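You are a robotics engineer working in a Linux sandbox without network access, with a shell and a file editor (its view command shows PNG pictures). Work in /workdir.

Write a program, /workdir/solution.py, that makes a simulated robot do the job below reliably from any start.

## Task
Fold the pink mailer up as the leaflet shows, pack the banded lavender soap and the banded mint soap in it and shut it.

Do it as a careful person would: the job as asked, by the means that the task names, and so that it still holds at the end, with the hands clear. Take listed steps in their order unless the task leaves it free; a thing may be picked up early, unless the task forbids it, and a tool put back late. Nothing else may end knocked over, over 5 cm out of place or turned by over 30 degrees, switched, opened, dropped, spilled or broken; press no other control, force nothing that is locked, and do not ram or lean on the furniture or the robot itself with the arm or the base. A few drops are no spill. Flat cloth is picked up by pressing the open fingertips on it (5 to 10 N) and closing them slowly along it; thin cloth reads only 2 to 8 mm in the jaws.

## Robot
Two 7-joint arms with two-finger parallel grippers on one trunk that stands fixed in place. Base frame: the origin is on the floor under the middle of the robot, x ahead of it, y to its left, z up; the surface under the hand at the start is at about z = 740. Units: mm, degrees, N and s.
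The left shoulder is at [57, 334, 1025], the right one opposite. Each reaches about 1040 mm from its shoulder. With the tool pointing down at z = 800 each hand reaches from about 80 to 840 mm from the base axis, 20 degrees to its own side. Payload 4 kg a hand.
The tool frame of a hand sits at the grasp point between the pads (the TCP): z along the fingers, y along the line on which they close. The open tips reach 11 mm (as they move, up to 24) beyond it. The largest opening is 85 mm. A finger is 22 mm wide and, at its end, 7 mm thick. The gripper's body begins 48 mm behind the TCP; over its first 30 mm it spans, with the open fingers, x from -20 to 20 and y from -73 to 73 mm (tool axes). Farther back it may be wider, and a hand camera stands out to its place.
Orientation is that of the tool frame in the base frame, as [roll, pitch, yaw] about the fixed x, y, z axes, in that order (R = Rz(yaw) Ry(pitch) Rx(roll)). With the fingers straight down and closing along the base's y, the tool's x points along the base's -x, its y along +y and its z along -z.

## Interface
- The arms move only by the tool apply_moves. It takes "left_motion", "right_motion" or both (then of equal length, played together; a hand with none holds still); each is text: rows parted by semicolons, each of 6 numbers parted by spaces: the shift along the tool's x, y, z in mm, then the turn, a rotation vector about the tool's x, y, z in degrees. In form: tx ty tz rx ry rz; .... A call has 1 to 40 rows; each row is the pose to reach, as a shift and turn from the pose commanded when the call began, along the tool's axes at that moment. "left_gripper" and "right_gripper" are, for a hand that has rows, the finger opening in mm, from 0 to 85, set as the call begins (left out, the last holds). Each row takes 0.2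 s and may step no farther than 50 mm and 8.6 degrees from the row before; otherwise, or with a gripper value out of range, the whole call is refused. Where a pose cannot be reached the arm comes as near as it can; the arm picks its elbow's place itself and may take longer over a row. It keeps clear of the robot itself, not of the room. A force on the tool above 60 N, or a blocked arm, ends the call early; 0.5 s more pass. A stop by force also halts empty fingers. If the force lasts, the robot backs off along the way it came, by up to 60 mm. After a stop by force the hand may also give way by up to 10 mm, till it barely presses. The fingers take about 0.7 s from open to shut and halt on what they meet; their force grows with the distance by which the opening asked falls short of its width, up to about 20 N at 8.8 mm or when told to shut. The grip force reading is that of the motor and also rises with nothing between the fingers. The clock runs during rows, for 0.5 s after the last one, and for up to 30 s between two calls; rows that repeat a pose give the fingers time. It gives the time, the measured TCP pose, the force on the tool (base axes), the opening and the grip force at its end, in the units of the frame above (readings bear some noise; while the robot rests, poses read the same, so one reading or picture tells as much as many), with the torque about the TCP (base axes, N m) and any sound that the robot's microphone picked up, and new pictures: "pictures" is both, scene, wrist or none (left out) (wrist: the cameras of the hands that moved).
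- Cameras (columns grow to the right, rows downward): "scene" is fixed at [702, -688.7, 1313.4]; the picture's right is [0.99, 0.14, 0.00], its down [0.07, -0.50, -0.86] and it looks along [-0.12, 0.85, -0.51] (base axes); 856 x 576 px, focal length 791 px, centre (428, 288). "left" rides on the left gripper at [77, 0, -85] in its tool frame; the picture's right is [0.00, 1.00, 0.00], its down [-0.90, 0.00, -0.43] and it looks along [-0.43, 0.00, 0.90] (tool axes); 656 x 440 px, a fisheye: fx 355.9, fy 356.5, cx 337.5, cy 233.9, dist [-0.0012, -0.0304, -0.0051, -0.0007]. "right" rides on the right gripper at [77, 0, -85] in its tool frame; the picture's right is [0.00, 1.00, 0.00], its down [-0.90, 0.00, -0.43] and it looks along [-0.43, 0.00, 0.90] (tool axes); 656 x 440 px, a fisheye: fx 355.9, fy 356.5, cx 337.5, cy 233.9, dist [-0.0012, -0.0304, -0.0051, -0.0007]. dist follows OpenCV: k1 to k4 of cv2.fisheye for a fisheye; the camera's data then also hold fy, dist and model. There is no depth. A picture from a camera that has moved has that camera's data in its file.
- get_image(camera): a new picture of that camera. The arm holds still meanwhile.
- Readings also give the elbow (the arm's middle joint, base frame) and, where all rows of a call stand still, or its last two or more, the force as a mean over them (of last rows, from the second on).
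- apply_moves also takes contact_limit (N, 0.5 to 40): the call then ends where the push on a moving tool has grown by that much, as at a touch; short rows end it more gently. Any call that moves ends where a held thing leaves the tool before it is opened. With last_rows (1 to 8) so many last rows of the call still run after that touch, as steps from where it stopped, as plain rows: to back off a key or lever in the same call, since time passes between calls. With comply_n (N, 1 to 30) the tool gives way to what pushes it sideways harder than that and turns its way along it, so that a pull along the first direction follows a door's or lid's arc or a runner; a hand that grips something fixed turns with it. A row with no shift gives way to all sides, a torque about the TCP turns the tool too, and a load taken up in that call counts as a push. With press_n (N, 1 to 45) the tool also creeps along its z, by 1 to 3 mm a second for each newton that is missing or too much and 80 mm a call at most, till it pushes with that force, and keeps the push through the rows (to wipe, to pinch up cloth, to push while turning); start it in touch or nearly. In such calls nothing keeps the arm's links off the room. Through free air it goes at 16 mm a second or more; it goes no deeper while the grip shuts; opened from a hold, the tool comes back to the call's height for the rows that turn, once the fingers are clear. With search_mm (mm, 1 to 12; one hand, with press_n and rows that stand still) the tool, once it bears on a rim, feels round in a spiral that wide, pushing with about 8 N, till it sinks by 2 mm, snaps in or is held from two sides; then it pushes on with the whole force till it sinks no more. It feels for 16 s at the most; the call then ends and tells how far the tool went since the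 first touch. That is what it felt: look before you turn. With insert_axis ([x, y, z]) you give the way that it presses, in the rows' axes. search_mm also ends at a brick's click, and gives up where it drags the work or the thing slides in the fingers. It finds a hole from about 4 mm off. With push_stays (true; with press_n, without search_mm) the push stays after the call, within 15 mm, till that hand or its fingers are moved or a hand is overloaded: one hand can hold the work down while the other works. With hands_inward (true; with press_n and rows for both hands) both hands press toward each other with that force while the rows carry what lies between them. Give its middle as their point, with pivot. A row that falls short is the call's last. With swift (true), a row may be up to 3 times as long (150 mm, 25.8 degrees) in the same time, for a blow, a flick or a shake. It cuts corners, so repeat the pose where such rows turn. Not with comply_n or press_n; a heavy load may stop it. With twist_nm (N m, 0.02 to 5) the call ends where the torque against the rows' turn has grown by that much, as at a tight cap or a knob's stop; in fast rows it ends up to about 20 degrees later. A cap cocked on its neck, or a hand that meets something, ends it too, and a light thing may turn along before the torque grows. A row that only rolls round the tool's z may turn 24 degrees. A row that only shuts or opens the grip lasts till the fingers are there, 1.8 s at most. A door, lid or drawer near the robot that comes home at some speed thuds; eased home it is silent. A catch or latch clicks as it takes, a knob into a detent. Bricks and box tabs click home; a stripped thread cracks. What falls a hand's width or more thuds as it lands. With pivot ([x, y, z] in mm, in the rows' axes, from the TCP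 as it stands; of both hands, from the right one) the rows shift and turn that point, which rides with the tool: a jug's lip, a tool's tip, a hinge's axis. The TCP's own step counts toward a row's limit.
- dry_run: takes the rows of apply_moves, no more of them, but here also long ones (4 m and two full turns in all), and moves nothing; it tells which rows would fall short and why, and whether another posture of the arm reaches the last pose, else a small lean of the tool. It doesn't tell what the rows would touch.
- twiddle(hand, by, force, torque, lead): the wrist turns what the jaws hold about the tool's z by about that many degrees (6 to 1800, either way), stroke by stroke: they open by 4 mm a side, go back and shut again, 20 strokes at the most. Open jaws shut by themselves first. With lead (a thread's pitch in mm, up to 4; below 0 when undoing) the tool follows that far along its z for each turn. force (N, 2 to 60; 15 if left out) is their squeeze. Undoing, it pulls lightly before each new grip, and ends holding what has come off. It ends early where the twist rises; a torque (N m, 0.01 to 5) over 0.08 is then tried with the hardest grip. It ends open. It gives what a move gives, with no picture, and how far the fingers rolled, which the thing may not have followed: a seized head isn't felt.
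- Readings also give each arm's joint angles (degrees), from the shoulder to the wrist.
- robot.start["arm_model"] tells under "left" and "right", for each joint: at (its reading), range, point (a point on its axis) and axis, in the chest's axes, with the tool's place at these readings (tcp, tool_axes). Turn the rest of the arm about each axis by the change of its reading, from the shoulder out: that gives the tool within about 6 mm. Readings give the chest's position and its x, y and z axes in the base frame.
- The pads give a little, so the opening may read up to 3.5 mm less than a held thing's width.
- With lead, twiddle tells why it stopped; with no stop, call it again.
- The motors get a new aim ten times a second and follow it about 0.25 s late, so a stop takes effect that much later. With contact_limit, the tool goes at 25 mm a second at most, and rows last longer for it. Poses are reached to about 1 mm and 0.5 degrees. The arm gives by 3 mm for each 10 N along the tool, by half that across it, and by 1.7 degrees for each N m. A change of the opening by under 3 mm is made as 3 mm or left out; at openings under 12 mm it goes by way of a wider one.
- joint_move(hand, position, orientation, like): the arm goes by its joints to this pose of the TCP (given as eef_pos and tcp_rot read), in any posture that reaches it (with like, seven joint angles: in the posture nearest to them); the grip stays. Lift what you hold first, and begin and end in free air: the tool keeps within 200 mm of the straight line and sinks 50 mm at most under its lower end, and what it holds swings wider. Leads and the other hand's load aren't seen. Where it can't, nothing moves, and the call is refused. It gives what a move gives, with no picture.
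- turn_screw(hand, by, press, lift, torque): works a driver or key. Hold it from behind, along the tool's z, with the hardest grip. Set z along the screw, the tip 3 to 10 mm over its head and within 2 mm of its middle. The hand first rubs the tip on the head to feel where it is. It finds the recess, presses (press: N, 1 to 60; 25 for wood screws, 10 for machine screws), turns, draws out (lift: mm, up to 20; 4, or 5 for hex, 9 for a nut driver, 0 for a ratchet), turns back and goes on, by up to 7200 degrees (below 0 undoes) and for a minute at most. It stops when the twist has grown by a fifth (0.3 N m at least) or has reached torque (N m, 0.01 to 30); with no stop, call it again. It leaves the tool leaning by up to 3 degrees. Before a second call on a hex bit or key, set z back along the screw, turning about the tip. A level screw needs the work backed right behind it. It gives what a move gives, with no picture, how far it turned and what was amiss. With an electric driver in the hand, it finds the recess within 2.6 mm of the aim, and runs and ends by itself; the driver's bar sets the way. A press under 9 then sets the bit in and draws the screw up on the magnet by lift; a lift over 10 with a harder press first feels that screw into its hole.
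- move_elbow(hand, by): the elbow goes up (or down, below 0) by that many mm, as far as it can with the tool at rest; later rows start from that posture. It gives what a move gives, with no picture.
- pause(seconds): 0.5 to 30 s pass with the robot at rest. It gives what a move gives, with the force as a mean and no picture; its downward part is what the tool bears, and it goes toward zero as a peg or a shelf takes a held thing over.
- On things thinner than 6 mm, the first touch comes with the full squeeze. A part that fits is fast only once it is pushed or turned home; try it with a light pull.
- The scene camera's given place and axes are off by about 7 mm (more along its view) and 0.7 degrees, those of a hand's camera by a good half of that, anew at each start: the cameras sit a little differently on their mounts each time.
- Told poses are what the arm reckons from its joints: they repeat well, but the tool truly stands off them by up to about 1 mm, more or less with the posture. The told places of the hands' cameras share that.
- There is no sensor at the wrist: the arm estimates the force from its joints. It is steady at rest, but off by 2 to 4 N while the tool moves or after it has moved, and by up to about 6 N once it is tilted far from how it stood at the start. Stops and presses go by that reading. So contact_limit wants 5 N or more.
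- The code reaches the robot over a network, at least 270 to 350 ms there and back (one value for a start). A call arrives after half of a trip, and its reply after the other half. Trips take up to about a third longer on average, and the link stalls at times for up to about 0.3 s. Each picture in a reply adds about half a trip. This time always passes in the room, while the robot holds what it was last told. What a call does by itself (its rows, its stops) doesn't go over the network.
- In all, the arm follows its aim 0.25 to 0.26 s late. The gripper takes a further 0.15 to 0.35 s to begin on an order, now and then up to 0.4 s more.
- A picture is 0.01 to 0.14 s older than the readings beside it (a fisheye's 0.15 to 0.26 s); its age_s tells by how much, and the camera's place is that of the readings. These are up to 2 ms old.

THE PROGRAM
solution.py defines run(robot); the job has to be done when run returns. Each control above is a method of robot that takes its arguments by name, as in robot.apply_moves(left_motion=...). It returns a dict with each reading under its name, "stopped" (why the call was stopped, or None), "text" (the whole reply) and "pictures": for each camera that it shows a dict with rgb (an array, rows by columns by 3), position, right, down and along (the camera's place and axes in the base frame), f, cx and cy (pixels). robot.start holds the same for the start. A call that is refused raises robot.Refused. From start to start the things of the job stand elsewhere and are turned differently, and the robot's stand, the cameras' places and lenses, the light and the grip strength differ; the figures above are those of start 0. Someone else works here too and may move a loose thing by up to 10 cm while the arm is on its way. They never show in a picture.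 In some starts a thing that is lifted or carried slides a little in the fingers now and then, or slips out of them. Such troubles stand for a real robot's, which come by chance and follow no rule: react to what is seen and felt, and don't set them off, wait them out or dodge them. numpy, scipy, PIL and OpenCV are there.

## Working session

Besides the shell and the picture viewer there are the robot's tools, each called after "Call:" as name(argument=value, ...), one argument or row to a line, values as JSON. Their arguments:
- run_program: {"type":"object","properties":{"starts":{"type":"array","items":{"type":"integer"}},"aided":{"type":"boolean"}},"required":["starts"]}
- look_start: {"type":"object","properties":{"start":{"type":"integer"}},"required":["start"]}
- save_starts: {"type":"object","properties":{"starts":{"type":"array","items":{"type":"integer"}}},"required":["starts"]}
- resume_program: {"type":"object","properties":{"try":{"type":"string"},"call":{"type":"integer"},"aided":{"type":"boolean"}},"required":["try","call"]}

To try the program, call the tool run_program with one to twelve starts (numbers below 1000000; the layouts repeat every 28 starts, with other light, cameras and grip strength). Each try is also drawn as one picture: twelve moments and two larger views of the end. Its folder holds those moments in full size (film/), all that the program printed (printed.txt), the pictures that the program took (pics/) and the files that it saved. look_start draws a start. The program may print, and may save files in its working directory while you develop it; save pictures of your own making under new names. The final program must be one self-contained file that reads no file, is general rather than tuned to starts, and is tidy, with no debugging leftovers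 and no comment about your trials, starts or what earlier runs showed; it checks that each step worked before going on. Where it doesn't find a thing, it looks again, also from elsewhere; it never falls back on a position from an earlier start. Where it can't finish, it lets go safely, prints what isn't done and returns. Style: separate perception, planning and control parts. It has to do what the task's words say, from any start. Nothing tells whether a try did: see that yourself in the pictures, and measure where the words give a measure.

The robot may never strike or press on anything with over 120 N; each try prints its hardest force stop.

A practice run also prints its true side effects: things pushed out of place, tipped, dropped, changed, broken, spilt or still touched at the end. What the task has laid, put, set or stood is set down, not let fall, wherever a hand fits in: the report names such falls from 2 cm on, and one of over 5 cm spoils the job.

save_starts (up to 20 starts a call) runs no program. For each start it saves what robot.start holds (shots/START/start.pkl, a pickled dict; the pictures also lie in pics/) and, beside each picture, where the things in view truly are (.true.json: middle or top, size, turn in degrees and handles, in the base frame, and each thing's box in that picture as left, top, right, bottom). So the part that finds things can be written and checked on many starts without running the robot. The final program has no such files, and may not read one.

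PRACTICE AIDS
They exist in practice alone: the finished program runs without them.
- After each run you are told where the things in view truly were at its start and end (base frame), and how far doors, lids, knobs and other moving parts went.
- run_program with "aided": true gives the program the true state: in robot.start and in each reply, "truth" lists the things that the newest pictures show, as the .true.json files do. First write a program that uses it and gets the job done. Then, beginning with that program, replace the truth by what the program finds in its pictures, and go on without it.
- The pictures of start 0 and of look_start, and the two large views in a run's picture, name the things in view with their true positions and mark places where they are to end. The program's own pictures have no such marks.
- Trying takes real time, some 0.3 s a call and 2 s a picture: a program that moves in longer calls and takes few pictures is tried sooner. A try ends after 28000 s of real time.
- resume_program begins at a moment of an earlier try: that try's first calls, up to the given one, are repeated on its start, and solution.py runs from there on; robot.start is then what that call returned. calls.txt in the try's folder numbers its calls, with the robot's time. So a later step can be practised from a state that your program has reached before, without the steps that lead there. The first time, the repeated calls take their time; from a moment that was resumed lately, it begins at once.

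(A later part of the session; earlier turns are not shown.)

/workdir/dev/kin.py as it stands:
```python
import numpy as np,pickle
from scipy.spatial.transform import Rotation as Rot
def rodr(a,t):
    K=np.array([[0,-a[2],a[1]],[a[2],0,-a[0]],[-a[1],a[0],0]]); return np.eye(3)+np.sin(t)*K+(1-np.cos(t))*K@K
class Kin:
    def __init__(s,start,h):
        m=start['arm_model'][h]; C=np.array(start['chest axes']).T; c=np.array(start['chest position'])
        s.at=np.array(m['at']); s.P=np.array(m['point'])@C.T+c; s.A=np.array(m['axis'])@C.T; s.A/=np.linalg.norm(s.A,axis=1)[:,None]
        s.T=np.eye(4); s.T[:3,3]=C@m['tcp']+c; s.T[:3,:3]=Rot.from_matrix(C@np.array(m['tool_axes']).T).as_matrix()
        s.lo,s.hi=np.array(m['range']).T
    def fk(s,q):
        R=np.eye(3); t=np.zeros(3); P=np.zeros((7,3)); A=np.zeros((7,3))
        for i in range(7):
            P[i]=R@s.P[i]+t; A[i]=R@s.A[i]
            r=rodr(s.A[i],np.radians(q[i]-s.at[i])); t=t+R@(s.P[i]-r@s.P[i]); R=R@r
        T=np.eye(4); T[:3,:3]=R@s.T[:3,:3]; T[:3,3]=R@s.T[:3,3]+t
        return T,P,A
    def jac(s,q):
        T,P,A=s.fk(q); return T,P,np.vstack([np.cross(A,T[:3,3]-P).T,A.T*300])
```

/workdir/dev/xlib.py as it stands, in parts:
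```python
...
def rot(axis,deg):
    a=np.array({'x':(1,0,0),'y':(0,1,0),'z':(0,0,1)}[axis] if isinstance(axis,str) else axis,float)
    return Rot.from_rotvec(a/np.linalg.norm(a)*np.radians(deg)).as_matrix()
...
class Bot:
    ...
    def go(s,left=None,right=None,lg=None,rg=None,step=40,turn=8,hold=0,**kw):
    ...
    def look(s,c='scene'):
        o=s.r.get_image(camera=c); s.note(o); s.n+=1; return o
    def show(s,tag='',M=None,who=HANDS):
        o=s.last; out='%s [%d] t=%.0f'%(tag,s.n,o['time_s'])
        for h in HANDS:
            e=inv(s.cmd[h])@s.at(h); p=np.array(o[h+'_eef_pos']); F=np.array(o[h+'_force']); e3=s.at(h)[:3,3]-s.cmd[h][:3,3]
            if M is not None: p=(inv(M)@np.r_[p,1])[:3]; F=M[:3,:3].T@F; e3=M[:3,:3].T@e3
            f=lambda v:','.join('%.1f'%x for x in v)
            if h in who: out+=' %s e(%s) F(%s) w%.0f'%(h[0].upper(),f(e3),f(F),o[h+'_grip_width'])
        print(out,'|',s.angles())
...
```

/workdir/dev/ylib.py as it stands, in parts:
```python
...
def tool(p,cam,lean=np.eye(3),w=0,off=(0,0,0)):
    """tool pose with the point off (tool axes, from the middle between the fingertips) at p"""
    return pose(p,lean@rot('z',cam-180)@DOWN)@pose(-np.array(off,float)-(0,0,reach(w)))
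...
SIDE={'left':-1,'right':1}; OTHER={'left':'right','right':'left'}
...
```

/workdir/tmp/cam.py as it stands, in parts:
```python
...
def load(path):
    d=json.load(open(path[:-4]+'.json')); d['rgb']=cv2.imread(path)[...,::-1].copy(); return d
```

```bash
cd /workdir; cat dev/sim.py dev/try.py mk dev/mont.py; cat tmp/cam.py; ls runs; cat runs/028*/printed.txt | tail -30
```

```text
"""My own rough replica of card, hands and arm kinematics, with the robot's interface."""
import numpy as np, mujoco, pickle, cv2, sys
from scipy.spatial.transform import Rotation as Rot
sys.path.insert(0,'/workdir/dev')
from kin import Kin
def reach(w):
    y=37-(85-w)/2; return 11+np.sqrt(57.5**2-y*y)-44
def rect(x0,x1,y0,y1): return [(x0,y0),(x1,y0),(x1,y1),(x0,y1)]
def panels():
    P=[('',None,None,None,rect(-88,88,-54,54),0),('front wall','',(0,-54),(-1,0),rect(-85,85,-118.5,-54),220),('back wall','',(0,54),(1,0),rect(-85,85,54,119),220),
       ('lid','back wall',(0,119),(1,0),rect(-77,77,119,223.5),200),
       ('tuck flap','lid',(0,223.5),(1,0),[(-71.5,223.5),(71.5,223.5),(71.5,262),(66,276),(51.5,282),(-51.5,282),(-66,276),(-71.5,262)],143)]
    for s,n in((1,'right '),(-1,'left ')):
        m=lambda L,t=1:[(s*x,t*y) for x,y in L]
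        ear=[(85,57.8),(131,57.8),(135,60),(135,100),(110,114.5),(85,117)]
        P+=[(n+'outer wall','',(88*s,0),(0,-s),m(rect(88,153.2,-54.5,54.5)),108),(n+'wall top',n+'outer wall',(153.2*s,0),(0,-s),m(rect(153.2,160.1,-53,53)),104),
            (n+'inner wall',n+'wall top',(160.1*s,0),(0,-s),m([(160.1,-51),(222,-48.5),(222,48.5),(160.1,51)]),102),
            (n+'front ear','front wall',(85*s,-86.8),(0,-s),m(ear,-1),60),(n+'back ear','back wall',(85*s,86.8),(0,-s),m(ear),60),
            (n+'lid wing','lid',(77*s,170),(0,-s),m([(77,121),(97,127),(114,137),(126,151),(132,167),(132,198),(77,217.5)]),80)]
    return P
def f3(v,k=1e-3): return ' '.join('%.6f'%(x*k) for x in v)
def build(M,soaps):
    P=panels(); asset=''
    def body(name,org):
        nonlocal asset
        n,par,piv,ax,poly,L=next(p for p in P if p[0]==name); o=np.array(piv or (0,0),float); q=np.array(poly,float)-o
        asset+='<mesh name="m%s" vertex="%s"/>'%(n,' '.join(f3((x,y,z)) for x,y in q for z in(-1.5,1.5)))
        g='<geom name="c:%s" type="mesh" mesh="m%s" density="170" class="card"/>'%(n,n)
        if len(poly)==4 and poly[0][1]==poly[1][1]: g='<geom name="c:%s" type="box" pos="%s" size="%s" density="170" class="card"/>'%(n,f3([*q.mean(0),0]),f3([*np.ptp(q,axis=0)/2,1.5]))
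        kids=''.join(body(p[0],o) for p in P if p[1]==name)
        if par is None: return '<body name="b" pos="%s" quat="%s"><freejoint/>%s%s</body>'%(f3(M[:3,3]+(0,0,1.5)),f3(Rot.from_matrix(M[:3,:3]).as_quat(scalar_first=True),1),g,kids)
        return '<body name="b%s" pos="%s"><joint name="%s" axis="%s" range="-60 170" armature="2e-5" damping="%g" solreflimit="0.004 1"/>%s%s</body>'%(n,f3([*(o-org),0]),n,f3([*ax,0],1),2e-5*L,g,kids)
    card=body('',None); hands=''
    for h in('left','right'):
        def box(n,x0,x1,y0,y1,z0,z1): return '<geom name="%s:%s" type="box" pos="%s" size="%s" class="hand"/>'%(h,n,f3(((x0+x1)/2,(y0+y1)/2,(z0+z1)/2)),f3((abs(x1-x0)/2,abs(y1-y0)/2,abs(z1-z0)/2)))
        def cyl(n,r,z0,z1): return '<geom name="%s:%s" type="cylinder" pos="%s" size="%s" class="hand"/>'%(h,n,f3((0,0,(z0+z1)/2)),f3((r,abs(z1-z0)/2)))
        fing=''
        for s in(1,-1):
            asset+='<mesh name="l%s%d" vertex="%s"/>'%(h,s,' '.join(f3((x,s*y,z)) for x in(-14,14) for y,z in((4,-38),(20,-38),(31,-48),(46,-72),(30,-72),(4,-50))))
            fing+='<body name="%s%d"><joint name="%s%d" type="slide" axis="0 %d 0" range="0 0.045" solreflimit="0.004 1" damping="60" armature="0.3"/><inertial pos="0 0 0" mass="0.05" diaginertia="1e-5 1e-5 1e-5"/>%s<geom name="%s:link%d" type="mesh" mesh="l%s%d" class="hand"/></body>'%(h,s,h,s,s,box('pad%d'%s,-11,11,0,s*7.5,-38,0),h,s,h,s)
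        asset+='<mesh name="k%s" vertex="%s"/>'%(h,' '.join(f3((x,s*y,z)) for x in(-19,19) for s in(1,-1) for y,z in((45,-48),(64,-60),(64,-78),(40,-90))))
        hands+='<body name="%s" gravcomp="1"><freejoint name="%s"/><inertial pos="0 0 0" mass="2" diaginertia="0.02 0.02 0.02"/>%s<geom name="%s:knuckles" type="mesh" mesh="k%s" class="hand"/>%s</body>'%(h,h,fing,h,h,
            cyl('base',38,-90,-165)+cyl('wrist',44,-165,-330)+box('camera',66,99,-14,14,-84,-118)+box('stalk',30,70,-6,6,-105,-130)+box('module',30,82,-46,46,-140,-168)+box('plug',-53,-35,-18,18,-85,-128))
    sp=''.join('<body name="s%s" pos="%s" euler="0 0 %f"><freejoint/><geom name="s:%s" type="box" size="0.039 0.025 0.0095" mass="0.07" class="card"/></body>'%(n,f3(c),y,n) for n,c,y in soaps)
    return '''<mujoco><option timestep="0.001" integrator="implicitfast" cone="elliptic" impratio="5" noslip_iterations="4"><flag multiccd="enable"/></option>
<default><geom solref="0.003 1" solimp="0.98 0.999 0.0005"/><default class="card"><geom friction="0.4"/></default><default class="hand"><geom friction="0.55" mass="0"/></default></default>
<asset>%s</asset><worldbody><geom name="table" type="plane" pos="0 0 0.74" size="3 3 1" friction="0.4"/>%s%s%s</worldbody>
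<contact><exclude body1="left1" body2="left-1"/><exclude body1="right1" body2="right-1"/></contact></mujoco>'''%(asset,card,hands,sp)
def pose(p,R):
    T=np.eye(4); T[:3,:3]=R; T[:3,3]=p; return T
def segdist(a,b,c,d):
    t=np.linspace(0,1,12)[:,None]; return np.linalg.norm((a+(b-a)*t)[:,None]-(c+(d-c)*t)[None],axis=2).min()
class Refused(Exception): pass
class Sim:
    Refused=Refused
    def __init__(s,x,y,yaw,start=22,soaps=(),physics=True,stiff=1.0,bias=None,preset={}):
        S=pickle.load(open('/workdir/shots/%d/start.pkl'%start,'rb')); s.physics=physics; s.stiff=stiff
        s.m=m=mujoco.MjModel.from_xml_string(build(pose((x,y,740),Rot.from_euler('z',yaw,degrees=True).as_matrix()),soaps)); s.d=mujoco.MjData(m)
        s.P=[p for p in panels() if p[1] is not None]; s.qa=np.array([m.joint(p[0]).qposadr[0] for p in s.P]); s.da=np.array([m.joint(p[0]).dofadr[0] for p in s.P]); s.len=np.array([p[5] for p in s.P]); s.top=np.zeros(len(s.P))
        s.H=('left','right'); s.K={h:Kin(S,h) for h in s.H}; s.q={h:np.array(S[h+'_joint angles']) for h in s.H}; s.cmd={h:s.K[h].fk(s.q[h])[0] for h in s.H}
        s.w={h:85. for h in s.H}; s.aim=dict(s.w); s.F={h:np.zeros(3) for h in s.H}; s.soaps=soaps; s.seen={}; s.worst={}; s.calls=0; s.t=0; s.latched=set(); s.bias=bias or {h:np.zeros(3) for h in s.H}
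        for i,p in enumerate(s.P):
            v=preset.get(''.join(w[0] for w in p[0].split()).upper())
            if v: s.top[i]=v; s.d.qpos[s.qa[i]]=np.radians(.53*v-7+.0006*v*v if 'top' not in p[0] and 'inner' not in p[0] and 'outer' not in p[0] else 90)
        for h in s.H:
            s.put(h)
            for k in(1,-1): s.d.joint(h+str(k)).qpos=0.0425
        s.run(s.cmd,0.1); s.start=s.reply(); s.start.update({k:S[k] for k in('arm_model','chest axes','chest position')})
    def put(s,h):
        j=s.d.joint(h); j.qpos[:3]=(s.cmd[h][:3,3]+s.bias[h])/1000; j.qpos[3:]=Rot.from_matrix(s.cmd[h][:3,:3]).as_quat(scalar_first=True); j.qvel[:]=0
    def warn(s,key,val,txt):
        if key not in s.seen or val>s.seen[key][0]: s.seen[key]=(val,txt)
    def arms(s,G):
        pts={}
        for h in s.H:
            K=s.K[h]; q=s.q[h]
            for i in range(6):
                T,P,J=K.jac(q); e=np.r_[G[h][:3,3]-T[:3,3],Rot.from_matrix(G[h][:3,:3]@T[:3,:3].T).as_rotvec()*300]
                if np.linalg.norm(e)<0.1: break
                q=q+np.degrees(J.T@np.linalg.solve(J@J.T+25*np.eye(6),e))
            s.q[h]=q; pts[h]=P; mg=np.minimum(q-K.lo,K.hi-q); j=mg.argmin()
            if mg[j]<8: s.warn((h,'lim',j),-mg[j],'%s j%d=%.0f'%(h,j+1,q[j]))
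            if abs(q[5])<12: s.warn((h,'sing'),-abs(q[5]),'%s j6=%.0f'%(h,q[5]))
            if np.linalg.norm(e)>1: s.warn((h,'reach'),np.linalg.norm(e),'%s short %.0f'%(h,np.linalg.norm(e)))
            dp=min(segdist(P[a],P[b],np.array([0,0,700.]),np.array([0,0,1900.])) for a,b in((1,3),(3,5),(5,6)))
            if dp<115: s.warn((h,'pole'),-dp,'%s pole %.0f'%(h,dp))
        for h in s.H: pts[h]=np.vstack([pts[h],G[h][:3,3]-150*G[h][:3,2]])
        L=((1,3),(3,5),(5,7)); da=min(segdist(pts['left'][a],pts['left'][b],pts['right'][c],pts['right'][d]) for a,b in L for c,d in L)
        if da<105: s.warn('arms',-da,'arms %.0f'%da)
    def run(s,G,dur):
        m,d=s.m,s.d; n=int(dur/0.004) ; A=dict(s.cmd); s.t+=dur
        for t in(.5,1): s.arms({h:pose(A[h][:3,3]*(1-t)+G[h][:3,3]*t,A[h][:3,:3]@Rot.from_rotvec(Rot.from_matrix(A[h][:3,:3].T@G[h][:3,:3]).as_rotvec()*t).as_matrix()) for h in s.H})
        s.cmd=dict(G)
        if not s.physics:
            for h in s.H: s.put(h); s.w[h]=s.aim[h]
            mujoco.mj_forward(m,d); return
        Q={h:Rot.from_matrix(A[h][:3,:3])*Rot.from_rotvec(Rot.from_matrix(A[h][:3,:3].T@G[h][:3,:3]).as_rotvec()*np.arange(1,n+1)[:,None]/n) for h in s.H}; Q={h:Q[h].as_quat(scalar_first=True) for h in s.H}
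        J={h:m.joint(h) for h in s.H}; e=np.zeros(3)
        for h in s.H:
            a=J[h].dofadr[0]; m.dof_damping[a:a+3]=90; m.dof_damping[a+3:a+6]=1.2
        for i in range(n):
            t=(i+1)/n
            for h in s.H:
                qa,a=J[h].qposadr[0],J[h].dofadr[0]; R=d.xmat[J[h].bodyid[0]].reshape(3,3)
                dp=(A[h][:3,3]*(1-t)+G[h][:3,3]*t+s.bias[h])/1000-d.qpos[qa:qa+3]; F=1600*dp+1200*R[:,2]*(R[:,2]@dp)
                mujoco.mju_subQuat(e,Q[h][i],d.qpos[qa+3:qa+7]); d.qfrc_applied[a:a+3]=F+(0,0,0.98); d.qfrc_applied[a+3:a+6]=34*e; s.F[h]=-F
                s.w[h]+=np.clip(s.aim[h]-(8.8 if s.aim[h]==0 else 0)-s.w[h],-.5,.5); f1,f2=d.joint(h+'1'),d.joint(h+'-1'); w=(f1.qpos[0]+f2.qpos[0])*1000
                g=np.clip((max(s.w[h],-8.8)-w)*2.3,-20,20); c=(f2.qpos[0]-f1.qpos[0])*8000
                f1.qfrc_applied[0]=g+c; f2.qfrc_applied[0]=g-c
                for k in('1','-1'): m.body(h+k).pos[2]=reach(np.clip(w,0,85))/1000
            th=np.degrees(d.qpos[s.qa]); s.top=np.maximum(s.top,th); rest=np.maximum(0,.53*s.top-7+.0006*s.top**2); top=np.maximum(s.top,13)
            k=s.stiff*s.len*1e-3*np.minimum(top/15,1)*(1+top/500)/(top-rest)
            m.jnt_stiffness[m.dof_jntid[s.da]]=np.degrees(k); m.qpos_spring[s.qa]=np.radians(rest)
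            s.latch(th)
            mujoco.mj_step(m,d,4)
            if i%12==0: s.contacts()
    def latch(s,th):
        a={p[0]:t for p,t in zip(s.P,th)}
        for n in('left ','right '):
            if n not in s.latched and a[n+'outer wall']>80 and a[n+'wall top']+a[n+'inner wall']>174: s.latched.add(n)
            if n in s.latched:
                for i,p in enumerate(s.P):
                    if p[0] in(n+'outer wall',n+'wall top',n+'inner wall'): s.m.qpos_spring[s.qa[i]]=np.pi/2; s.m.jnt_stiffness[s.m.dof_jntid[s.da[i]]]=8
    def contacts(s,show=False):
        m,d=s.m,s.d; f=np.zeros(6); tot={}
        for i in range(d.ncon):
            c=d.contact[i]; a,b=sorted((m.geom(c.geom1).name,m.geom(c.geom2).name)); mujoco.mj_contactForce(m,d,i,f); tot[a,b]=tot.get((a,b),0)+f[0]
        for (a,b),v in tot.items():
            hand=[x for x in(a,b) if x.startswith(s.H)]
            if show and v>0.2 and not(b=='table' and not hand): print('      %s | %s %.1f'%(a,b,v))
            if v>0.2 and hand and(len(hand)==2 or 'pad' not in hand[0] or v>40): s.warn((a,b),v,'%s|%s %.1fN'%(a,b,v))
    def gaps(s):
        m,d=s.m,s.d
        G={h:[g for g in range(m.ngeom) if m.geom(g).name.startswith(h)] for h in s.H}
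        v,a,b=min((mujoco.mj_geomDistance(m,d,a,b,0.03,None),a,b) for a in G['left'] for b in G['right'])
        if v<0.01: s.warn('gap',-v,'gap %s|%s %.0f'%(m.geom(a).name,m.geom(b).name,v*1000))
    def reply(s):
        d=s.d; o={'time_s':s.t,'stopped':None,'text':'time_s','pictures':{}}; mujoco.mj_forward(s.m,d)
        for h in s.H:
            b=d.body(h); o.update({h+'_eef_pos':b.xpos*1000-s.bias[h],h+'_tcp_rot':Rot.from_matrix(b.xmat.reshape(3,3)).as_euler('xyz',degrees=True),h+'_force':s.F[h],h+'_joint angles':s.q[h].copy(),
                h+'_grip_width':(d.joint(h+'1').qpos[0]+d.joint(h+'-1').qpos[0])*1000})
        def thing(n,b):
            R=b.xmat.reshape(3,3); return {'name':n,'centre':b.xpos*1000,'yaw':np.degrees(np.arctan2(R[1,0],R[0,0])),'tilt':np.degrees(np.arccos(min(1,R[2,2])))}
        o['truth']=[thing('pink mailer',d.body('b'))]+[{'name':'pink mailer '+p[0],'now':np.degrees(d.qpos[a]),'pivot':d.body('b'+p[0]).xpos*1000} for p,a in zip(s.P,s.qa)]+[thing(n,d.body('s'+n)) for n,_,_ in s.soaps]
        if s.seen: print('    ! [%d]'%s.calls,'; '.join(t for v,t in s.seen.values())); s.seen={}
        return o
    def apply_moves(s,**kw):
        s.calls+=1; rows={}
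        for h in s.H:
            if kw.get(h+'_motion'):
                v=np.array([r.split() for r in kw[h+'_motion'].split(';')],float); rows[h]=[s.cmd[h]@pose(r[:3],Rot.from_rotvec(r[3:],degrees=True).as_matrix()) for r in v]
            if kw.get(h+'_gripper') is not None: s.aim[h]=kw[h+'_gripper']
        for i in range(len(next(iter(rows.values())))): s.run({h:rows[h][i] if h in rows else s.cmd[h] for h in s.H},0.2); s.gaps()
        s.run(s.cmd,0.5 if s.aim==s.w else 0.8); return s.reply()
    def joint_move(s,hand,position,orientation,like):
        s.calls+=1; s.cmd[hand]=pose(position,Rot.from_euler('xyz',orientation,degrees=True).as_matrix()); s.q[hand]=np.array(like); s.put(hand); s.run(s.cmd,0.1); s.gaps(); return s.reply()
    def pause(s,seconds): s.calls+=1; s.run(s.cmd,0.2); s.t+=seconds; return s.reply()
    def get_image(s,camera): s.calls+=1; return s.reply()
    def draw(s,views=((200,30),(-90,0),(180,0),(-90,90)),k=1.25,size=(380,330),c=None):
        """orthographic views (azimuth of the viewer and elevation, mailer frame)"""
        m,d=s.m,s.d; b=d.body('b'); yaw=np.arctan2(b.xmat[3],b.xmat[0]); out=[]
        from scipy.spatial import ConvexHull
        for az,el in views:
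            a,e=np.radians(az)+yaw,np.radians(el); v=np.array([np.cos(a)*np.cos(e),np.sin(a)*np.cos(e),np.sin(e)]); r=np.array([-np.sin(a),np.cos(a),0]); u=np.cross(v,r)
            im=np.full((size[1],size[0],3),235,np.uint8); zb=np.full(im.shape[:2],-1e9); o=b.xpos*1000+b.xmat.reshape(3,3)@np.array(c or(0,0,70))
            for g in range(1,m.ngeom):
                z=m.geom_size[g]; t=m.geom_type[g]; n=m.geom(g).name
                if t==7: i=m.geom_dataid[g]; V=m.mesh_vert[m.mesh_vertadr[i]:][:m.mesh_vertnum[i]]
                elif t==6: V=np.array([(x,y,w) for x in(-1,1) for y in(-1,1) for w in(-1,1)])*z
                else: V=np.array([(z[0]*np.cos(p),z[0]*np.sin(p),w*z[1]) for p in np.arange(12)*np.pi/6 for w in(-1,1)])
                V=((V@d.geom_xmat[g].reshape(3,3).T+d.geom_xpos[g])*1000-o)@np.array([r,-u,v]).T*k+(size[0]/2,size[1]/2,0)
                col=np.array((170,150,245) if n[0]=='c' else (90,200,90) if n[0]=='s' else (200,130,80) if n[0]=='l' else (120,120,120))*(1.0 if 'ear' not in n and 'wing' not in n and 'pad' not in n else .75)
                H=ConvexHull(V,qhull_options='QJ')
                for tri,eq in zip(H.simplices,H.equations):
                    if eq[2]<0.02: continue
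                    mk=np.zeros(im.shape[:2],np.uint8); cv2.fillConvexPoly(mk,np.round(V[tri,:2]*16).astype(np.int32),1,8,4); yy,xx=np.nonzero(mk)
                    zz=np.minimum(-(eq[0]*xx+eq[1]*yy+eq[3])/eq[2],V[tri,2].max()); ok=zz>zb[yy,xx]; zb[yy[ok],xx[ok]]=zz[ok]; im[yy[ok],xx[ok]]=col*(0.62+0.38*(eq[:3]@(0.4,-0.5,0.77)))
            out.append(im)
        return np.hstack(out)
#!/usr/bin/env python3
"""try.py x y yaw [k]: runs solution.py on the replica; b.show tags starting with * are drawn"""
import sys,os,time,numpy as np,cv2
sys.path.insert(0,'/workdir/dev'); from sim import Sim
os.chdir('/workdir/tmp'); x,y,yaw=map(float,sys.argv[1:4]); G={'__name__':'sol'}
exec(compile(open('/workdir/solution.py').read(),'solution.py','exec'),G)
S=Sim(x,y,yaw,physics='k' not in sys.argv[4:],preset={k:float(a.split('=')[1]) for a in sys.argv[4:] if '=' in a for k in a.split('=')[0].split(',')}); t=time.time(); ims=[]; show=G['Bot'].show
def hook(b,tag='',*a,**k):
    show(b,tag,*a,**k)
    if tag.startswith('*'): ims.append(cv2.putText(S.draw(),tag,(4,16),0,.55,(0,0,0))); S.contacts(True)
G['Bot'].show=hook
try: G['run'](S)
finally:
    if ims: cv2.imwrite('/workdir/tmp/a.png',np.vstack(ims[-4:]))
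    print('sim %.0f s, real %.0f s'%(S.t,time.time()-t))
#!/bin/bash
cd /workdir; cat dev/xlib.py dev/model.py dev/ylib.py dev/klib.py "$@" > /workdir/solution.py
#!/usr/bin/env python3
"""mont.py run cols scale glob...  -> tmp/a.png"""
import sys,glob,cv2,numpy as np,os
run=sys.argv[1]; cols=int(sys.argv[2]); W=int(sys.argv[3])
d=sorted(glob.glob('/workdir/runs/%s*'%run))[-1] if run!='last' else max(glob.glob('/workdir/runs/*'),key=os.path.getmtime)
fs=[]
for g in sys.argv[4:]:
    if ':' in g:
        g,a,b=g.split(':'); fs+=sorted(glob.glob(d+'/'+g))[int(a) if a else None:int(b) if b else None]
    else: fs+=sorted(glob.glob(d+'/'+g))
H=int(W*0.672); ims=[]
for f in fs:
    im=cv2.imread(f); h,w=im.shape[:2]; k=min(W/w,H/h); im=cv2.resize(im,(int(w*k),int(h*k)),interpolation=cv2.INTER_AREA if k<1 else cv2.INTER_CUBIC)
    im=cv2.copyMakeBorder(im,0,H-im.shape[0],0,W-im.shape[1],0)
    ims.append(cv2.putText(im,os.path.basename(f)[:-4],(4,16),0,0.55,(0,255,255),1))
ims+=[0*ims[0]]*(-len(ims)%cols)
cv2.imwrite('/workdir/tmp/a.png',np.vstack([np.hstack(ims[i:i+cols]) for i in range(0,len(ims),cols)]))
print(d,len(fs))
import numpy as np, cv2, json, pickle
def project(cam,P):
    P=np.asarray(P,float)
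    Rm=np.array([cam['right'],cam['down'],cam['along']])
    q=(P-np.array(cam['position']))@Rm.T
    if cam.get('model')=='fisheye':
        r=np.hypot(q[...,0],q[...,1]); th=np.arctan2(r,q[...,2]); k=cam['dist']
        td=th*(1+k[0]*th**2+k[1]*th**4+k[2]*th**6+k[3]*th**8); s=td/np.maximum(r,1e-9)
        uv=np.stack([cam['f']*q[...,0]*s+cam['cx'],cam['fy']*q[...,1]*s+cam['cy']],-1)
        uv[th>1.25]=-1000
        return uv
    uv=np.stack([cam['f']*q[...,0]/q[...,2]+cam['cx'],cam['f']*q[...,1]/q[...,2]+cam['cy']],-1)
    uv[q[...,2]<=0]=-1000
    return uv
def ortho(cam,P):
    uv=project(cam,P).astype(np.float32)
    return cv2.remap(np.ascontiguousarray(cam['rgb']),uv[...,0],uv[...,1],cv2.INTER_LINEAR)
def truth(s):
    T={}
    for c in ['scene','left','right']:
        for t in json.load(open(f'/workdir/shots/{s}/pics/000_{c}.true.json'))['things']: T[t['name']]=t
    return T
def start(s): return pickle.load(open(f'/workdir/shots/{s}/start.pkl','rb'))
def load(path):
    d=json.load(open(path[:-4]+'.json')); d['rgb']=cv2.imread(path)[...,::-1].copy(); return d
003_start2
004_start2
005_start2
006_start2
007_start2
008_start2
009_start10
010_start10
011_start10
012_start10
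013_start10
014_start22
015_start22
016_start22
017_start22
018_start22
019_start22
020_start22
021_start22
022_start22
023_start22
024_start22
025_start22
026_start22
027_start22
028_start22
*nudge [5] t=307 R e(0.5,0.3,0.4) F(1.9,2.4,2.7) w0 | 510,29,742 y-90 t0 BW=92 FW=90 LBE=88 LFE=86 LIW=69 LOW=50 LWT=31 L=3 RBE=83 RFE=81 RLW=10
rel [7] t=311 R e(-0.8,0.5,-0.2) F(3.6,-0.2,2.6) w0 | 510,29,742 y-90 t0 BW=86 LBE=84 L=1 RLW=1
pre [11] t=324 R e(2.6,0.5,-0.3) F(2.8,-1.0,1.5) w12 | 510,30,742 y-90 t0 
B [12] t=326 R e(2.2,0.1,-0.2) F(5.4,1.1,2.1) w12 | 510,31,741 y-90 t0 RIW=1 ROW=2 RWT=1
under [14] t=328 R e(0.6,0.2,0.2) F(3.8,1.2,0.7) w12 | 511,31,742 y-90 t0 BW=84 RIW=6 ROW=10 RWT=7
*up [16] t=333 R e(0.1,0.2,-0.2) F(0.9,1.0,4.9) w0 | 511,30,742 y-90 t0 RBE=88 RFE=89 RIW=4 ROW=84 RWT=4
open [18] t=336 R e(-0.0,0.0,-1.0) F(1.1,-0.5,2.1) w44 | 511,30,742 y-90 t0 ROW=85
*90 [20] t=338 R e(0.1,-0.0,0.2) F(1.9,1.5,3.8) w45 | 511,30,741 y-90 t0 RBE=89 RIW=11 ROW=89 RWT=77
*down [22] t=341 R e(0.5,0.2,-0.1) F(-0.7,2.6,2.2) w45 | 511,30,741 y-90 t0 RBE=91 RIW=56 RWT=88
shut [24] t=343 R e(0.8,0.2,0.0) F(2.1,1.4,1.0) w27 | 511,30,741 y-90 t0 RIW=71 RWT=90
  (left the tool)
shut [27] t=346 R e(-0.9,0.1,1.4) F(0.2,1.6,5.3) w17 | 510,28,742 y-90 t0 RBE=90 RIW=96 ROW=90 RWT=75
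*shut [29] t=349 R e(0.6,0.6,1.3) F(2.5,1.5,8.6) w10 | 511,28,742 y-90 t0 RIW=111 RWT=69
push [31] t=351 R e(0.5,0.6,5.3) F(4.2,-0.7,16.5) w10 | 511,29,742 y-90 t0 
push [33] t=353 R e(0.5,0.6,8.9) F(5.3,-2.7,23.5) w10 | 511,29,742 y-90 t0 RIW=108 RWT=72
open [35] t=356 R e(0.3,0.8,8.6) F(-1.5,1.7,2.6) w24 | 510,28,742 y-90 t0 RIW=106 RWT=73
end [37] t=358 R e(-1.2,-0.7,-1.3) F(-0.3,2.7,-0.6) w24 | 510,28,742 y-90 t0 
```

View /workdir/start0/pics/000_scene.png

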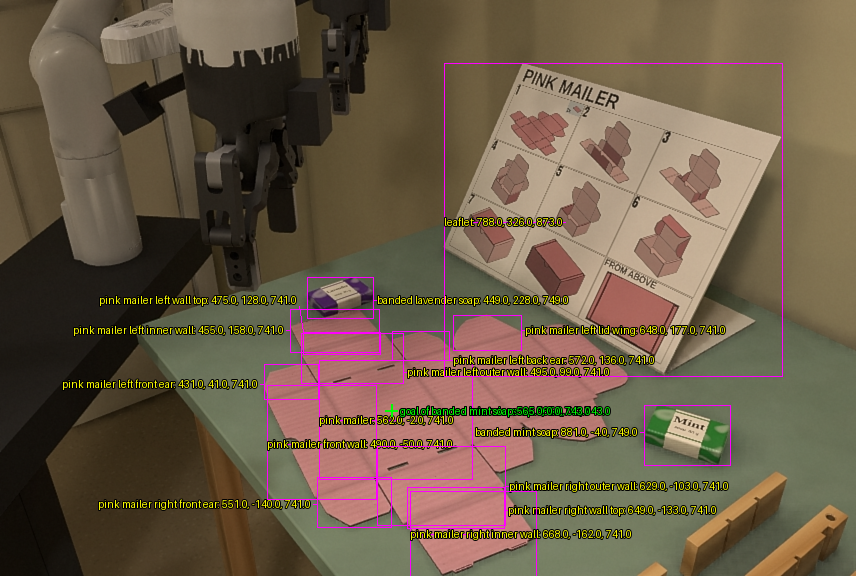

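```bash
cd /workdir; cat tmp/main.py; tail -12 runs/028*/calls.txt | cut -c1-200; ls runs/028*/ runs/028*/pics runs/028*/film; python3 - <<'E'
import json
d=json.load(open('/workdir/shots/22/pics/000_scene.true.json'))
print(d.keys())
for t in d['things']: print(t)
E
```

```text
def main(robot):
    b=Bot(robot)
    b.M=pose((510,30,740),rot('z',-90)); nudge(b,'right'); side(b,'right')
154 346.4 s apply_moves
155 346.7 s get_image
156 348.9 s apply_moves
157 349.2 s get_image
158 350.8 s apply_moves
159 351.2 s get_image
160 352.8 s apply_moves
161 353.1 s get_image
162 355.6 s apply_moves
163 355.9 s get_image
164 357.5 s apply_moves
165 357.8 s get_image
runs/028_start22/:
calls.txt
film
film.png
log.pkl
pics
printed.txt
solution.py

runs/028_start22/film:
00_112s.png
01_140s.png
02_169s.png
03_204s.png
04_248s.png
05_292s.png
06_308s.png
07_328s.png
08_338s.png
09_347s.png
10_353s.png
11_358s.png

runs/028_start22/pics:
169_scene.json
169_scene.png
171_scene.json
171_scene.png
179_scene.json
179_scene.png
181_scene.json
181_scene.png
183_scene.json
183_scene.png
185_scene.json
185_scene.png
187_scene.json
187_scene.png
189_scene.json
189_scene.png
192_scene.json
192_scene.png
194_scene.json
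194_scene.png
196_scene.json
196_scene.png
198_scene.json
198_scene.png
200_scene.json
200_scene.png
202_scene.json
202_scene.png
dict_keys(['time_s', 'things'])
{'name': 'pink mailer', 'centre': [391.0, 85.0, 741.0], 'size': [176.0, 108.0, 3.0], 'yaw': -86.0, 'tilt': 0, 'foot_top_z': [740.0, 743.0], 'box': [336, 307, 396, 372]}
{'name': 'banded lavender soap', 'centre': [627.0, 276.0, 749.0], 'size': [78.0, 50.0, 19.0], 'yaw': -74.0, 'tilt': 0, 'foot_top_z': [740.0, 759.0]}
{'name': 'pink mailer inside', 'top': [395.0, 85.0, 743.0], 'size': [132.0, 81.0], 'yaw': -86.0}
{'name': 'banded mint soap', 'centre': [683.0, -276.0, 749.0], 'size': [78.0, 50.0, 19.0], 'yaw': 19.0, 'tilt': 0, 'foot_top_z': [740.0, 759.0], 'box': [575, 403, 629, 445]}
{'name': 'clamp bar', 'centre': [357.0, -620.0, 747.0], 'size': [172.0, 30.0, 15.0], 'yaw': -89.0, 'tilt': 0, 'foot_top_z': [740.0, 755.0]}
{'name': 'clamp bar', 'centre': [292.0, -620.0, 747.0], 'size': [172.0, 30.0, 15.0], 'yaw': -91.0, 'tilt': 0, 'foot_top_z': [740.0, 755.0]}
{'name': 'pink mailer left back ear', 'centre': [468.0, 200.0, 741.0], 'handles': [[462.0, 218.0, 741.0]], 'moves': 'turns', 'axis': [1.0, 0.08, 0.0], 'pivot': [472.0, 176.0, 741.0], 'now': 0.0, 'shut_open': [90.0, 0.0], 'box': [381, 290, 416, 307]}
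{'name': 'pink mailer left inner wall', 'centre': [376.0, 276.0, 741.0], 'handles': [[374.0, 301.0, 741.0]], 'moves': 'turns', 'axis': [1.0, 0.08, 0.0], 'pivot': [379.0, 244.0, 741.0], 'now': 0.0, 'shut_open': [90.0, 0.0], 'box': [320, 275, 373, 300]}
{'name': 'pink mailer left wall top', 'centre': [379.0, 241.0, 741.0], 'moves': 'turns', 'axis': [1.0, 0.08, 0.0], 'pivot': [379.0, 238.0, 741.0], 'now': 0.0, 'shut_open': [90.0, 0.0], 'box': [327, 289, 375, 302]}
{'name': 'pink mailer left outer wall', 'centre': [382.0, 205.0, 741.0], 'moves': 'turns', 'axis': [1.0, 0.08, 0.0], 'pivot': [385.0, 173.0, 741.0], 'now': -0.0, 'shut_open': [90.0, 0.0], 'box': [326, 290, 387, 319]}
{'name': 'pink mailer left lid wing', 'centre': [554.0, 199.0, 741.0], 'handles': [[563.0, 224.0, 741.0]], 'moves': 'turns', 'axis': [1.0, 0.08, 0.0], 'pivot': [555.0, 175.0, 741.0], 'now': 0.0, 'shut_open': [90.0, 0.0], 'box': [418, 283, 433, 302]}
{'name': 'long mould wall', 'centre': [485.0, -445.0, 761.0], 'size': [244.0, 18.0, 42.0], 'yaw': 180.0, 'tilt': 0, 'foot_top_z': [740.0, 782.0], 'box': [454, 492, 617, 564]}
{'name': 'mould base', 'centre': [500.0, -620.0, 783.0], 'size': [248.0, 176.0, 87.0], 'yaw': -90.0, 'tilt': 0, 'foot_top_z': [740.0, 827.0], 'box': [503, 514, 644, 576]}
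{'name': 'short mould wall', 'centre': [365.0, -337.0, 761.0], 'size': [135.0, 12.0, 42.0], 'yaw': 180.0, 'tilt': 0, 'foot_top_z': [740.0, 782.0], 'box': [388, 470, 474, 516]}
{'name': 'pink mailer back wall', 'centre': [478.0, 92.0, 741.0], 'moves': 'turns', 'axis': [0.08, -1.0, 0.0], 'pivot': [445.0, 89.0, 741.0], 'now': -0.0, 'shut_open': [90.0, 0.0], 'box': [388, 300, 431, 329]}
{'name': 'long mould wall', 'centre': [485.0, -393.0, 761.0], 'size': [244.0, 18.0, 42.0], 'yaw': 180.0, 'tilt': 0, 'foot_top_z': [740.0, 782.0], 'box': [442, 467, 600, 535]}
```

```bash
cd /workdir; python3 - <<'E'
import pickle
L=pickle.load(open('runs/028_start22/log.pkl','rb'))
for c,r,o in L[-9:]:
    print(o['time_s'],[l for l in o['text'].split('\n') if not l.startswith(('left','right','chest'))], o['right_grasp_force'])
print(L[-1][2].keys())
E
python3 dev/mont.py 028 2 760 'film/11*' 'film/09*'
```

```text
340.7 ['time_s: 340.7'] 0.8
343.2 ['time_s: 343.2'] 2.1
345.4 ['time_s: 345.4', 'stopped in row 3 (right hand): the held thing left the tool; the commanded pose is now the measured one'] 13.6
346.4 ['time_s: 346.4'] 13.5
348.9 ['time_s: 348.9'] 19.1
350.8 ['time_s: 350.8'] 19.2
352.8 ['time_s: 352.8'] 18.9
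355.6 ['time_s: 355.6'] 0.1
357.5 ['time_s: 357.5'] 0.1
dict_keys(['stopped', 'text', 'time_s', 'left_eef_pos', 'left_tcp_rot', 'left_force', 'left_torque', 'left_grip_width', 'left_grasp_force', 'left_joint angles', 'left_elbow', 'right_eef_pos', 'right_tcp_rot', 'right_force', 'right_torque', 'right_grip_width', 'right_grasp_force', 'right_joint angles', 'right_elbow', "right joints allow a turn about the tool's z of", 'chest position', 'chest axes', 'truth'])
/workdir/runs/028_start22 2
```

View /workdir/tmp/a.png

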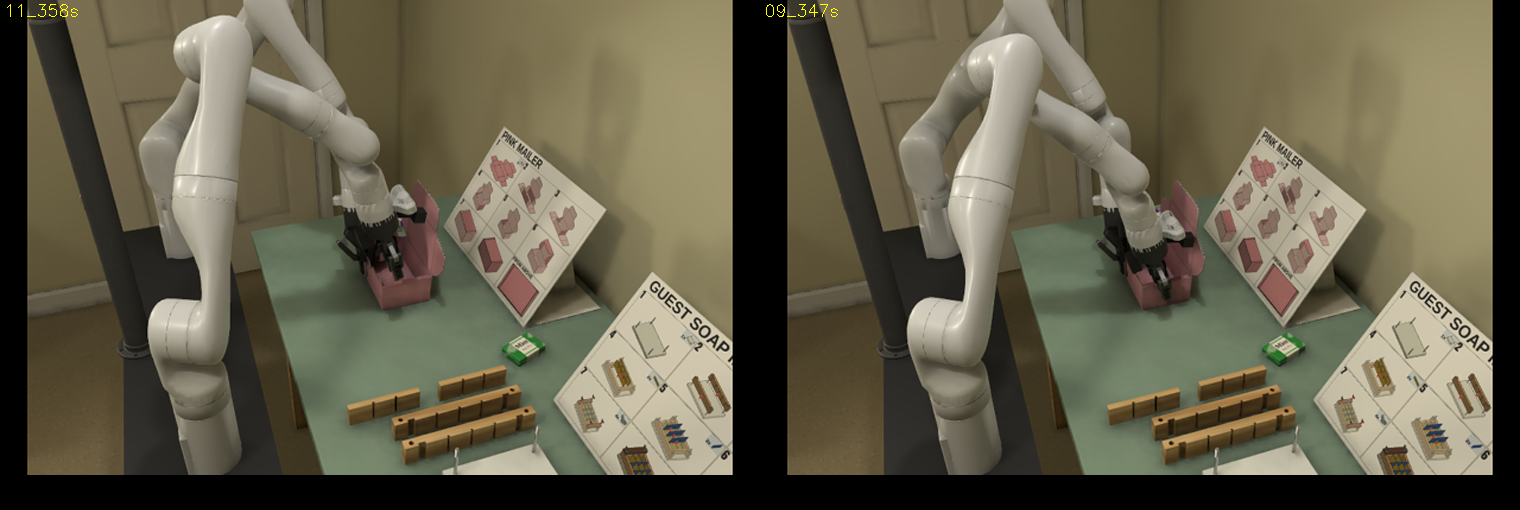

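```bash
cd /workdir; cat >> dev/steps.py <<'E'
def seat(b,h):
    M=b.M; s=SIDE[h]
    P=lambda z,y=0:M@tool((83*s,y,z),90,rot('x',15),0,(11,0,0))
    b.go(**{h:b.cmd[h],h[0]+'g':0},hold=2)
    for z in(70,68,66,64,62,60):
        b.go(**{h:[P(z+3,8),P(z,8)] if z==70 else P(z,8)},hold=1); b.look(); b.show('*seat'[z!=64:],M,(h,))
    b.go(**{h:P(100,8)}); b.look(); b.show('rel',M,(h,))
E
./m "b.M=M=pose((510,29,740),rot('z',-90)); seat(b,'right'); b.go(right=[M@tool((80,0,110),90,rot('x',15)),M@tool((90,10,110),135,leaning(0,10)),M@tool((100,15,95),180,leaning(0,0))]); b.look('right'); b.show('look',M)"; echo ok
```

```text
ok
```

Call:
resume_program(
  try="028",
  call=165,
  aided=true,
)

```text
refused: try: one of 017_start22, 018_start22, 019_start22, 020_start22, 021_start22, 022_start22, 023_start22, 024_start22, 025_start22, 026_start22, 027_start22, 028_start22
```

Call:
resume_program(
  try="028_start22",
  call=165,
  aided=true,
)

```text
start 22: the program ran to its end; ended at 376 s after 17 calls; force stops 0; side effects: mailer front is still touched; mailer flap is still touched; mailer right dust is still touched; picture: runs/029_start22/film.png
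truly, at the start (base frame, mm): pink mailer middle [391.0, 85.0, 741.0], turned -86.0 degrees; banded lavender soap middle [627.0, 276.0, 749.0], turned -74.0 degrees; pink mailer inside top [395.0, 85.0, 743.0], turned -86.0 degrees; banded mint soap middle [683.0, -276.0, 749.0], turned 19.0 degrees; clamp bar middle [357.0, -620.0, 747.0], turned -89.0 degrees; clamp bar middle [292.0, -620.0, 747.0], turned -91.0 degrees; pink mailer left back ear middle [468.0, 200.0, 741.0], turned to 0.0 degrees (shut 90.0, open 0.0); pink mailer left inner wall middle [376.0, 276.0, 741.0], turned to 0.0 degrees (shut 90.0, open 0.0); pink mailer left wall top middle [379.0, 241.0, 741.0], turned to 0.0 degrees (shut 90.0, open 0.0); pink mailer left outer wall middle [382.0, 205.0, 741.0], turned to -0.0 degrees (shut 90.0, open 0.0); pink mailer left lid wing middle [554.0, 199.0, 741.0], turned to 0.0 degrees (shut 90.0, open 0.0); long mould wall middle [485.0, -445.0, 761.0], turned 180.0 degrees; mould base middle [500.0, -620.0, 783.0], turned -90.0 degrees; short mould wall middle [365.0, -337.0, 761.0], turned 180.0 degrees; pink mailer back wall middle [478.0, 92.0, 741.0], turned to -0.0 degrees (shut 90.0, open 0.0); long mould wall middle [485.0, -393.0, 761.0], turned 180.0 degrees
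truly, at the end (base frame, mm): pink mailer middle [513.0, 32.0, 742.0], turned -88.0 degrees; banded lavender soap middle [627.0, 276.0, 749.0], turned -74.0 degrees; pink mailer inside top [517.0, 32.0, 743.0], turned -88.0 degrees; banded mint soap middle [683.0, -276.0, 749.0], turned 19.0 degrees; pink mailer front wall middle [459.0, 30.0, 774.0], turned to 89.6 degrees (shut 90.0, open 0.0); pink mailer right lid wing middle [563.0, -67.0, 858.0], turned to -8.6 degrees (shut 90.0, open 0.0); pink mailer left front ear middle [480.0, 118.0, 773.0], turned to 86.0 degrees (shut 90.0, open 0.0); pink mailer right wall top middle [516.0, -53.0, 807.0], turned to 88.9 degrees (shut 90.0, open 0.0); pink mailer left outer wall middle [510.0, 142.0, 767.0], turned to 49.5 degrees (shut 90.0, open 0.0); pink mailer left inner wall middle [510.0, 136.0, 814.0], turned to 69.6 degrees (shut 90.0, open 0.0); pink mailer left back ear middle [541.0, 120.0, 773.0], turned to 85.0 degrees (shut 90.0, open 0.0); pink mailer right outer wall middle [516.0, -56.0, 774.0], turned to 89.6 degrees (shut 90.0, open 0.0); pink mailer right inner wall middle [516.0, -49.0, 775.0], turned to 90.5 degrees (shut 90.0, open 0.0); pink mailer left wall top middle [509.0, 163.0, 795.0], turned to 31.4 degrees (shut 90.0, open 0.0); pink mailer right front ear middle [486.0, -54.0, 773.0], turned to 89.5 degrees (shut 90.0, open 0.0); pink mailer back wall middle [568.0, 34.0, 774.0], turned to 88.4 degrees (shut 90.0, open 0.0)
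truly, parts that move: pink mailer left back ear turns from 90 (shut) to 0 (open) degrees: 0 at the start, 0 to 87.9 on the way, 85 at the end; pink mailer left inner wall turns from 90 (shut) to 0 (open) degrees: 0 at the start, 0 to 69.6 on the way, 69.6 at the end; pink mailer left wall top turns from 90 (shut) to 0 (open) degrees: 0 at the start, 0 to 31.4 on the way, 31.4 at the end; pink mailer left outer wall turns from 90 (shut) to 0 (open) degrees: -0 at the start, -0 to 50.3 on the way, 49.5 at the end; pink mailer left lid wing turns from 90 (shut) to 0 (open) degrees: 0 at the start, -0.7 to 0 on the way, -0.7 at the end; pink mailer back wall turns from 90 (shut) to 0 (open) degrees: -0 at the start, -0 to 92 on the way, 88.4 at the end; pink mailer front wall turns from 90 (shut) to 0 (open) degrees: 89.7 at the start, 89.6 to 90 on the way, 89.6 at the end; pink mailer left front ear turns from 90 (shut) to 0 (open) degrees: 86.2 at the start, 86 to 86.3 on the way, 86 at the end
  TEXT ['heard: click, click']
seat [3] t=361 R e(-0.3,-0.4,2.8) F(0.7,-2.0,6.0) w0 | 511,28,742 y-90 t0 FW=90 LBE=84 LFE=86 LIW=69 LOW=50 LWT=31 RBE=90 RFE=90 RIW=98 RLW=1 ROW=90 RWT=81
seat [5] t=363 R e(-0.4,-0.3,4.7) F(0.9,-2.4,9.9) w0 | 511,28,742 y-90 t0 
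seat [7] t=365 R e(-0.7,-0.3,6.7) F(1.0,-2.9,11.7) w0 | 511,28,742 y-90 t0 
*seat [9] t=366 R e(-1.4,-0.2,8.6) F(1.3,-3.7,15.4) w0 | 511,28,742 y-90 t0 
seat [11] t=368 R e(-1.5,-0.2,10.4) F(1.3,-3.9,18.5) w0 | 511,28,742 y-90 t0 RIW=97 RWT=83
seat [13] t=370 R e(-1.6,-0.3,11.7) F(1.7,-4.7,21.7) w0 | 511,28,742 y-90 t0 RIW=91 RWT=89
rel [15] t=372 R e(0.8,-0.1,-0.4) F(-0.6,2.6,-2.3) w0 | 510,28,742 y-90 t0 
look [17] t=376 L e(-2.3,1.8,0.4) F(-3.7,0.5,0.6) w3 R e(4.7,2.9,12.9) F(8.7,-2.9,20.8) w0 | 513,32,742 y-88 t0 BW=88 L=16? RLW=-9
```

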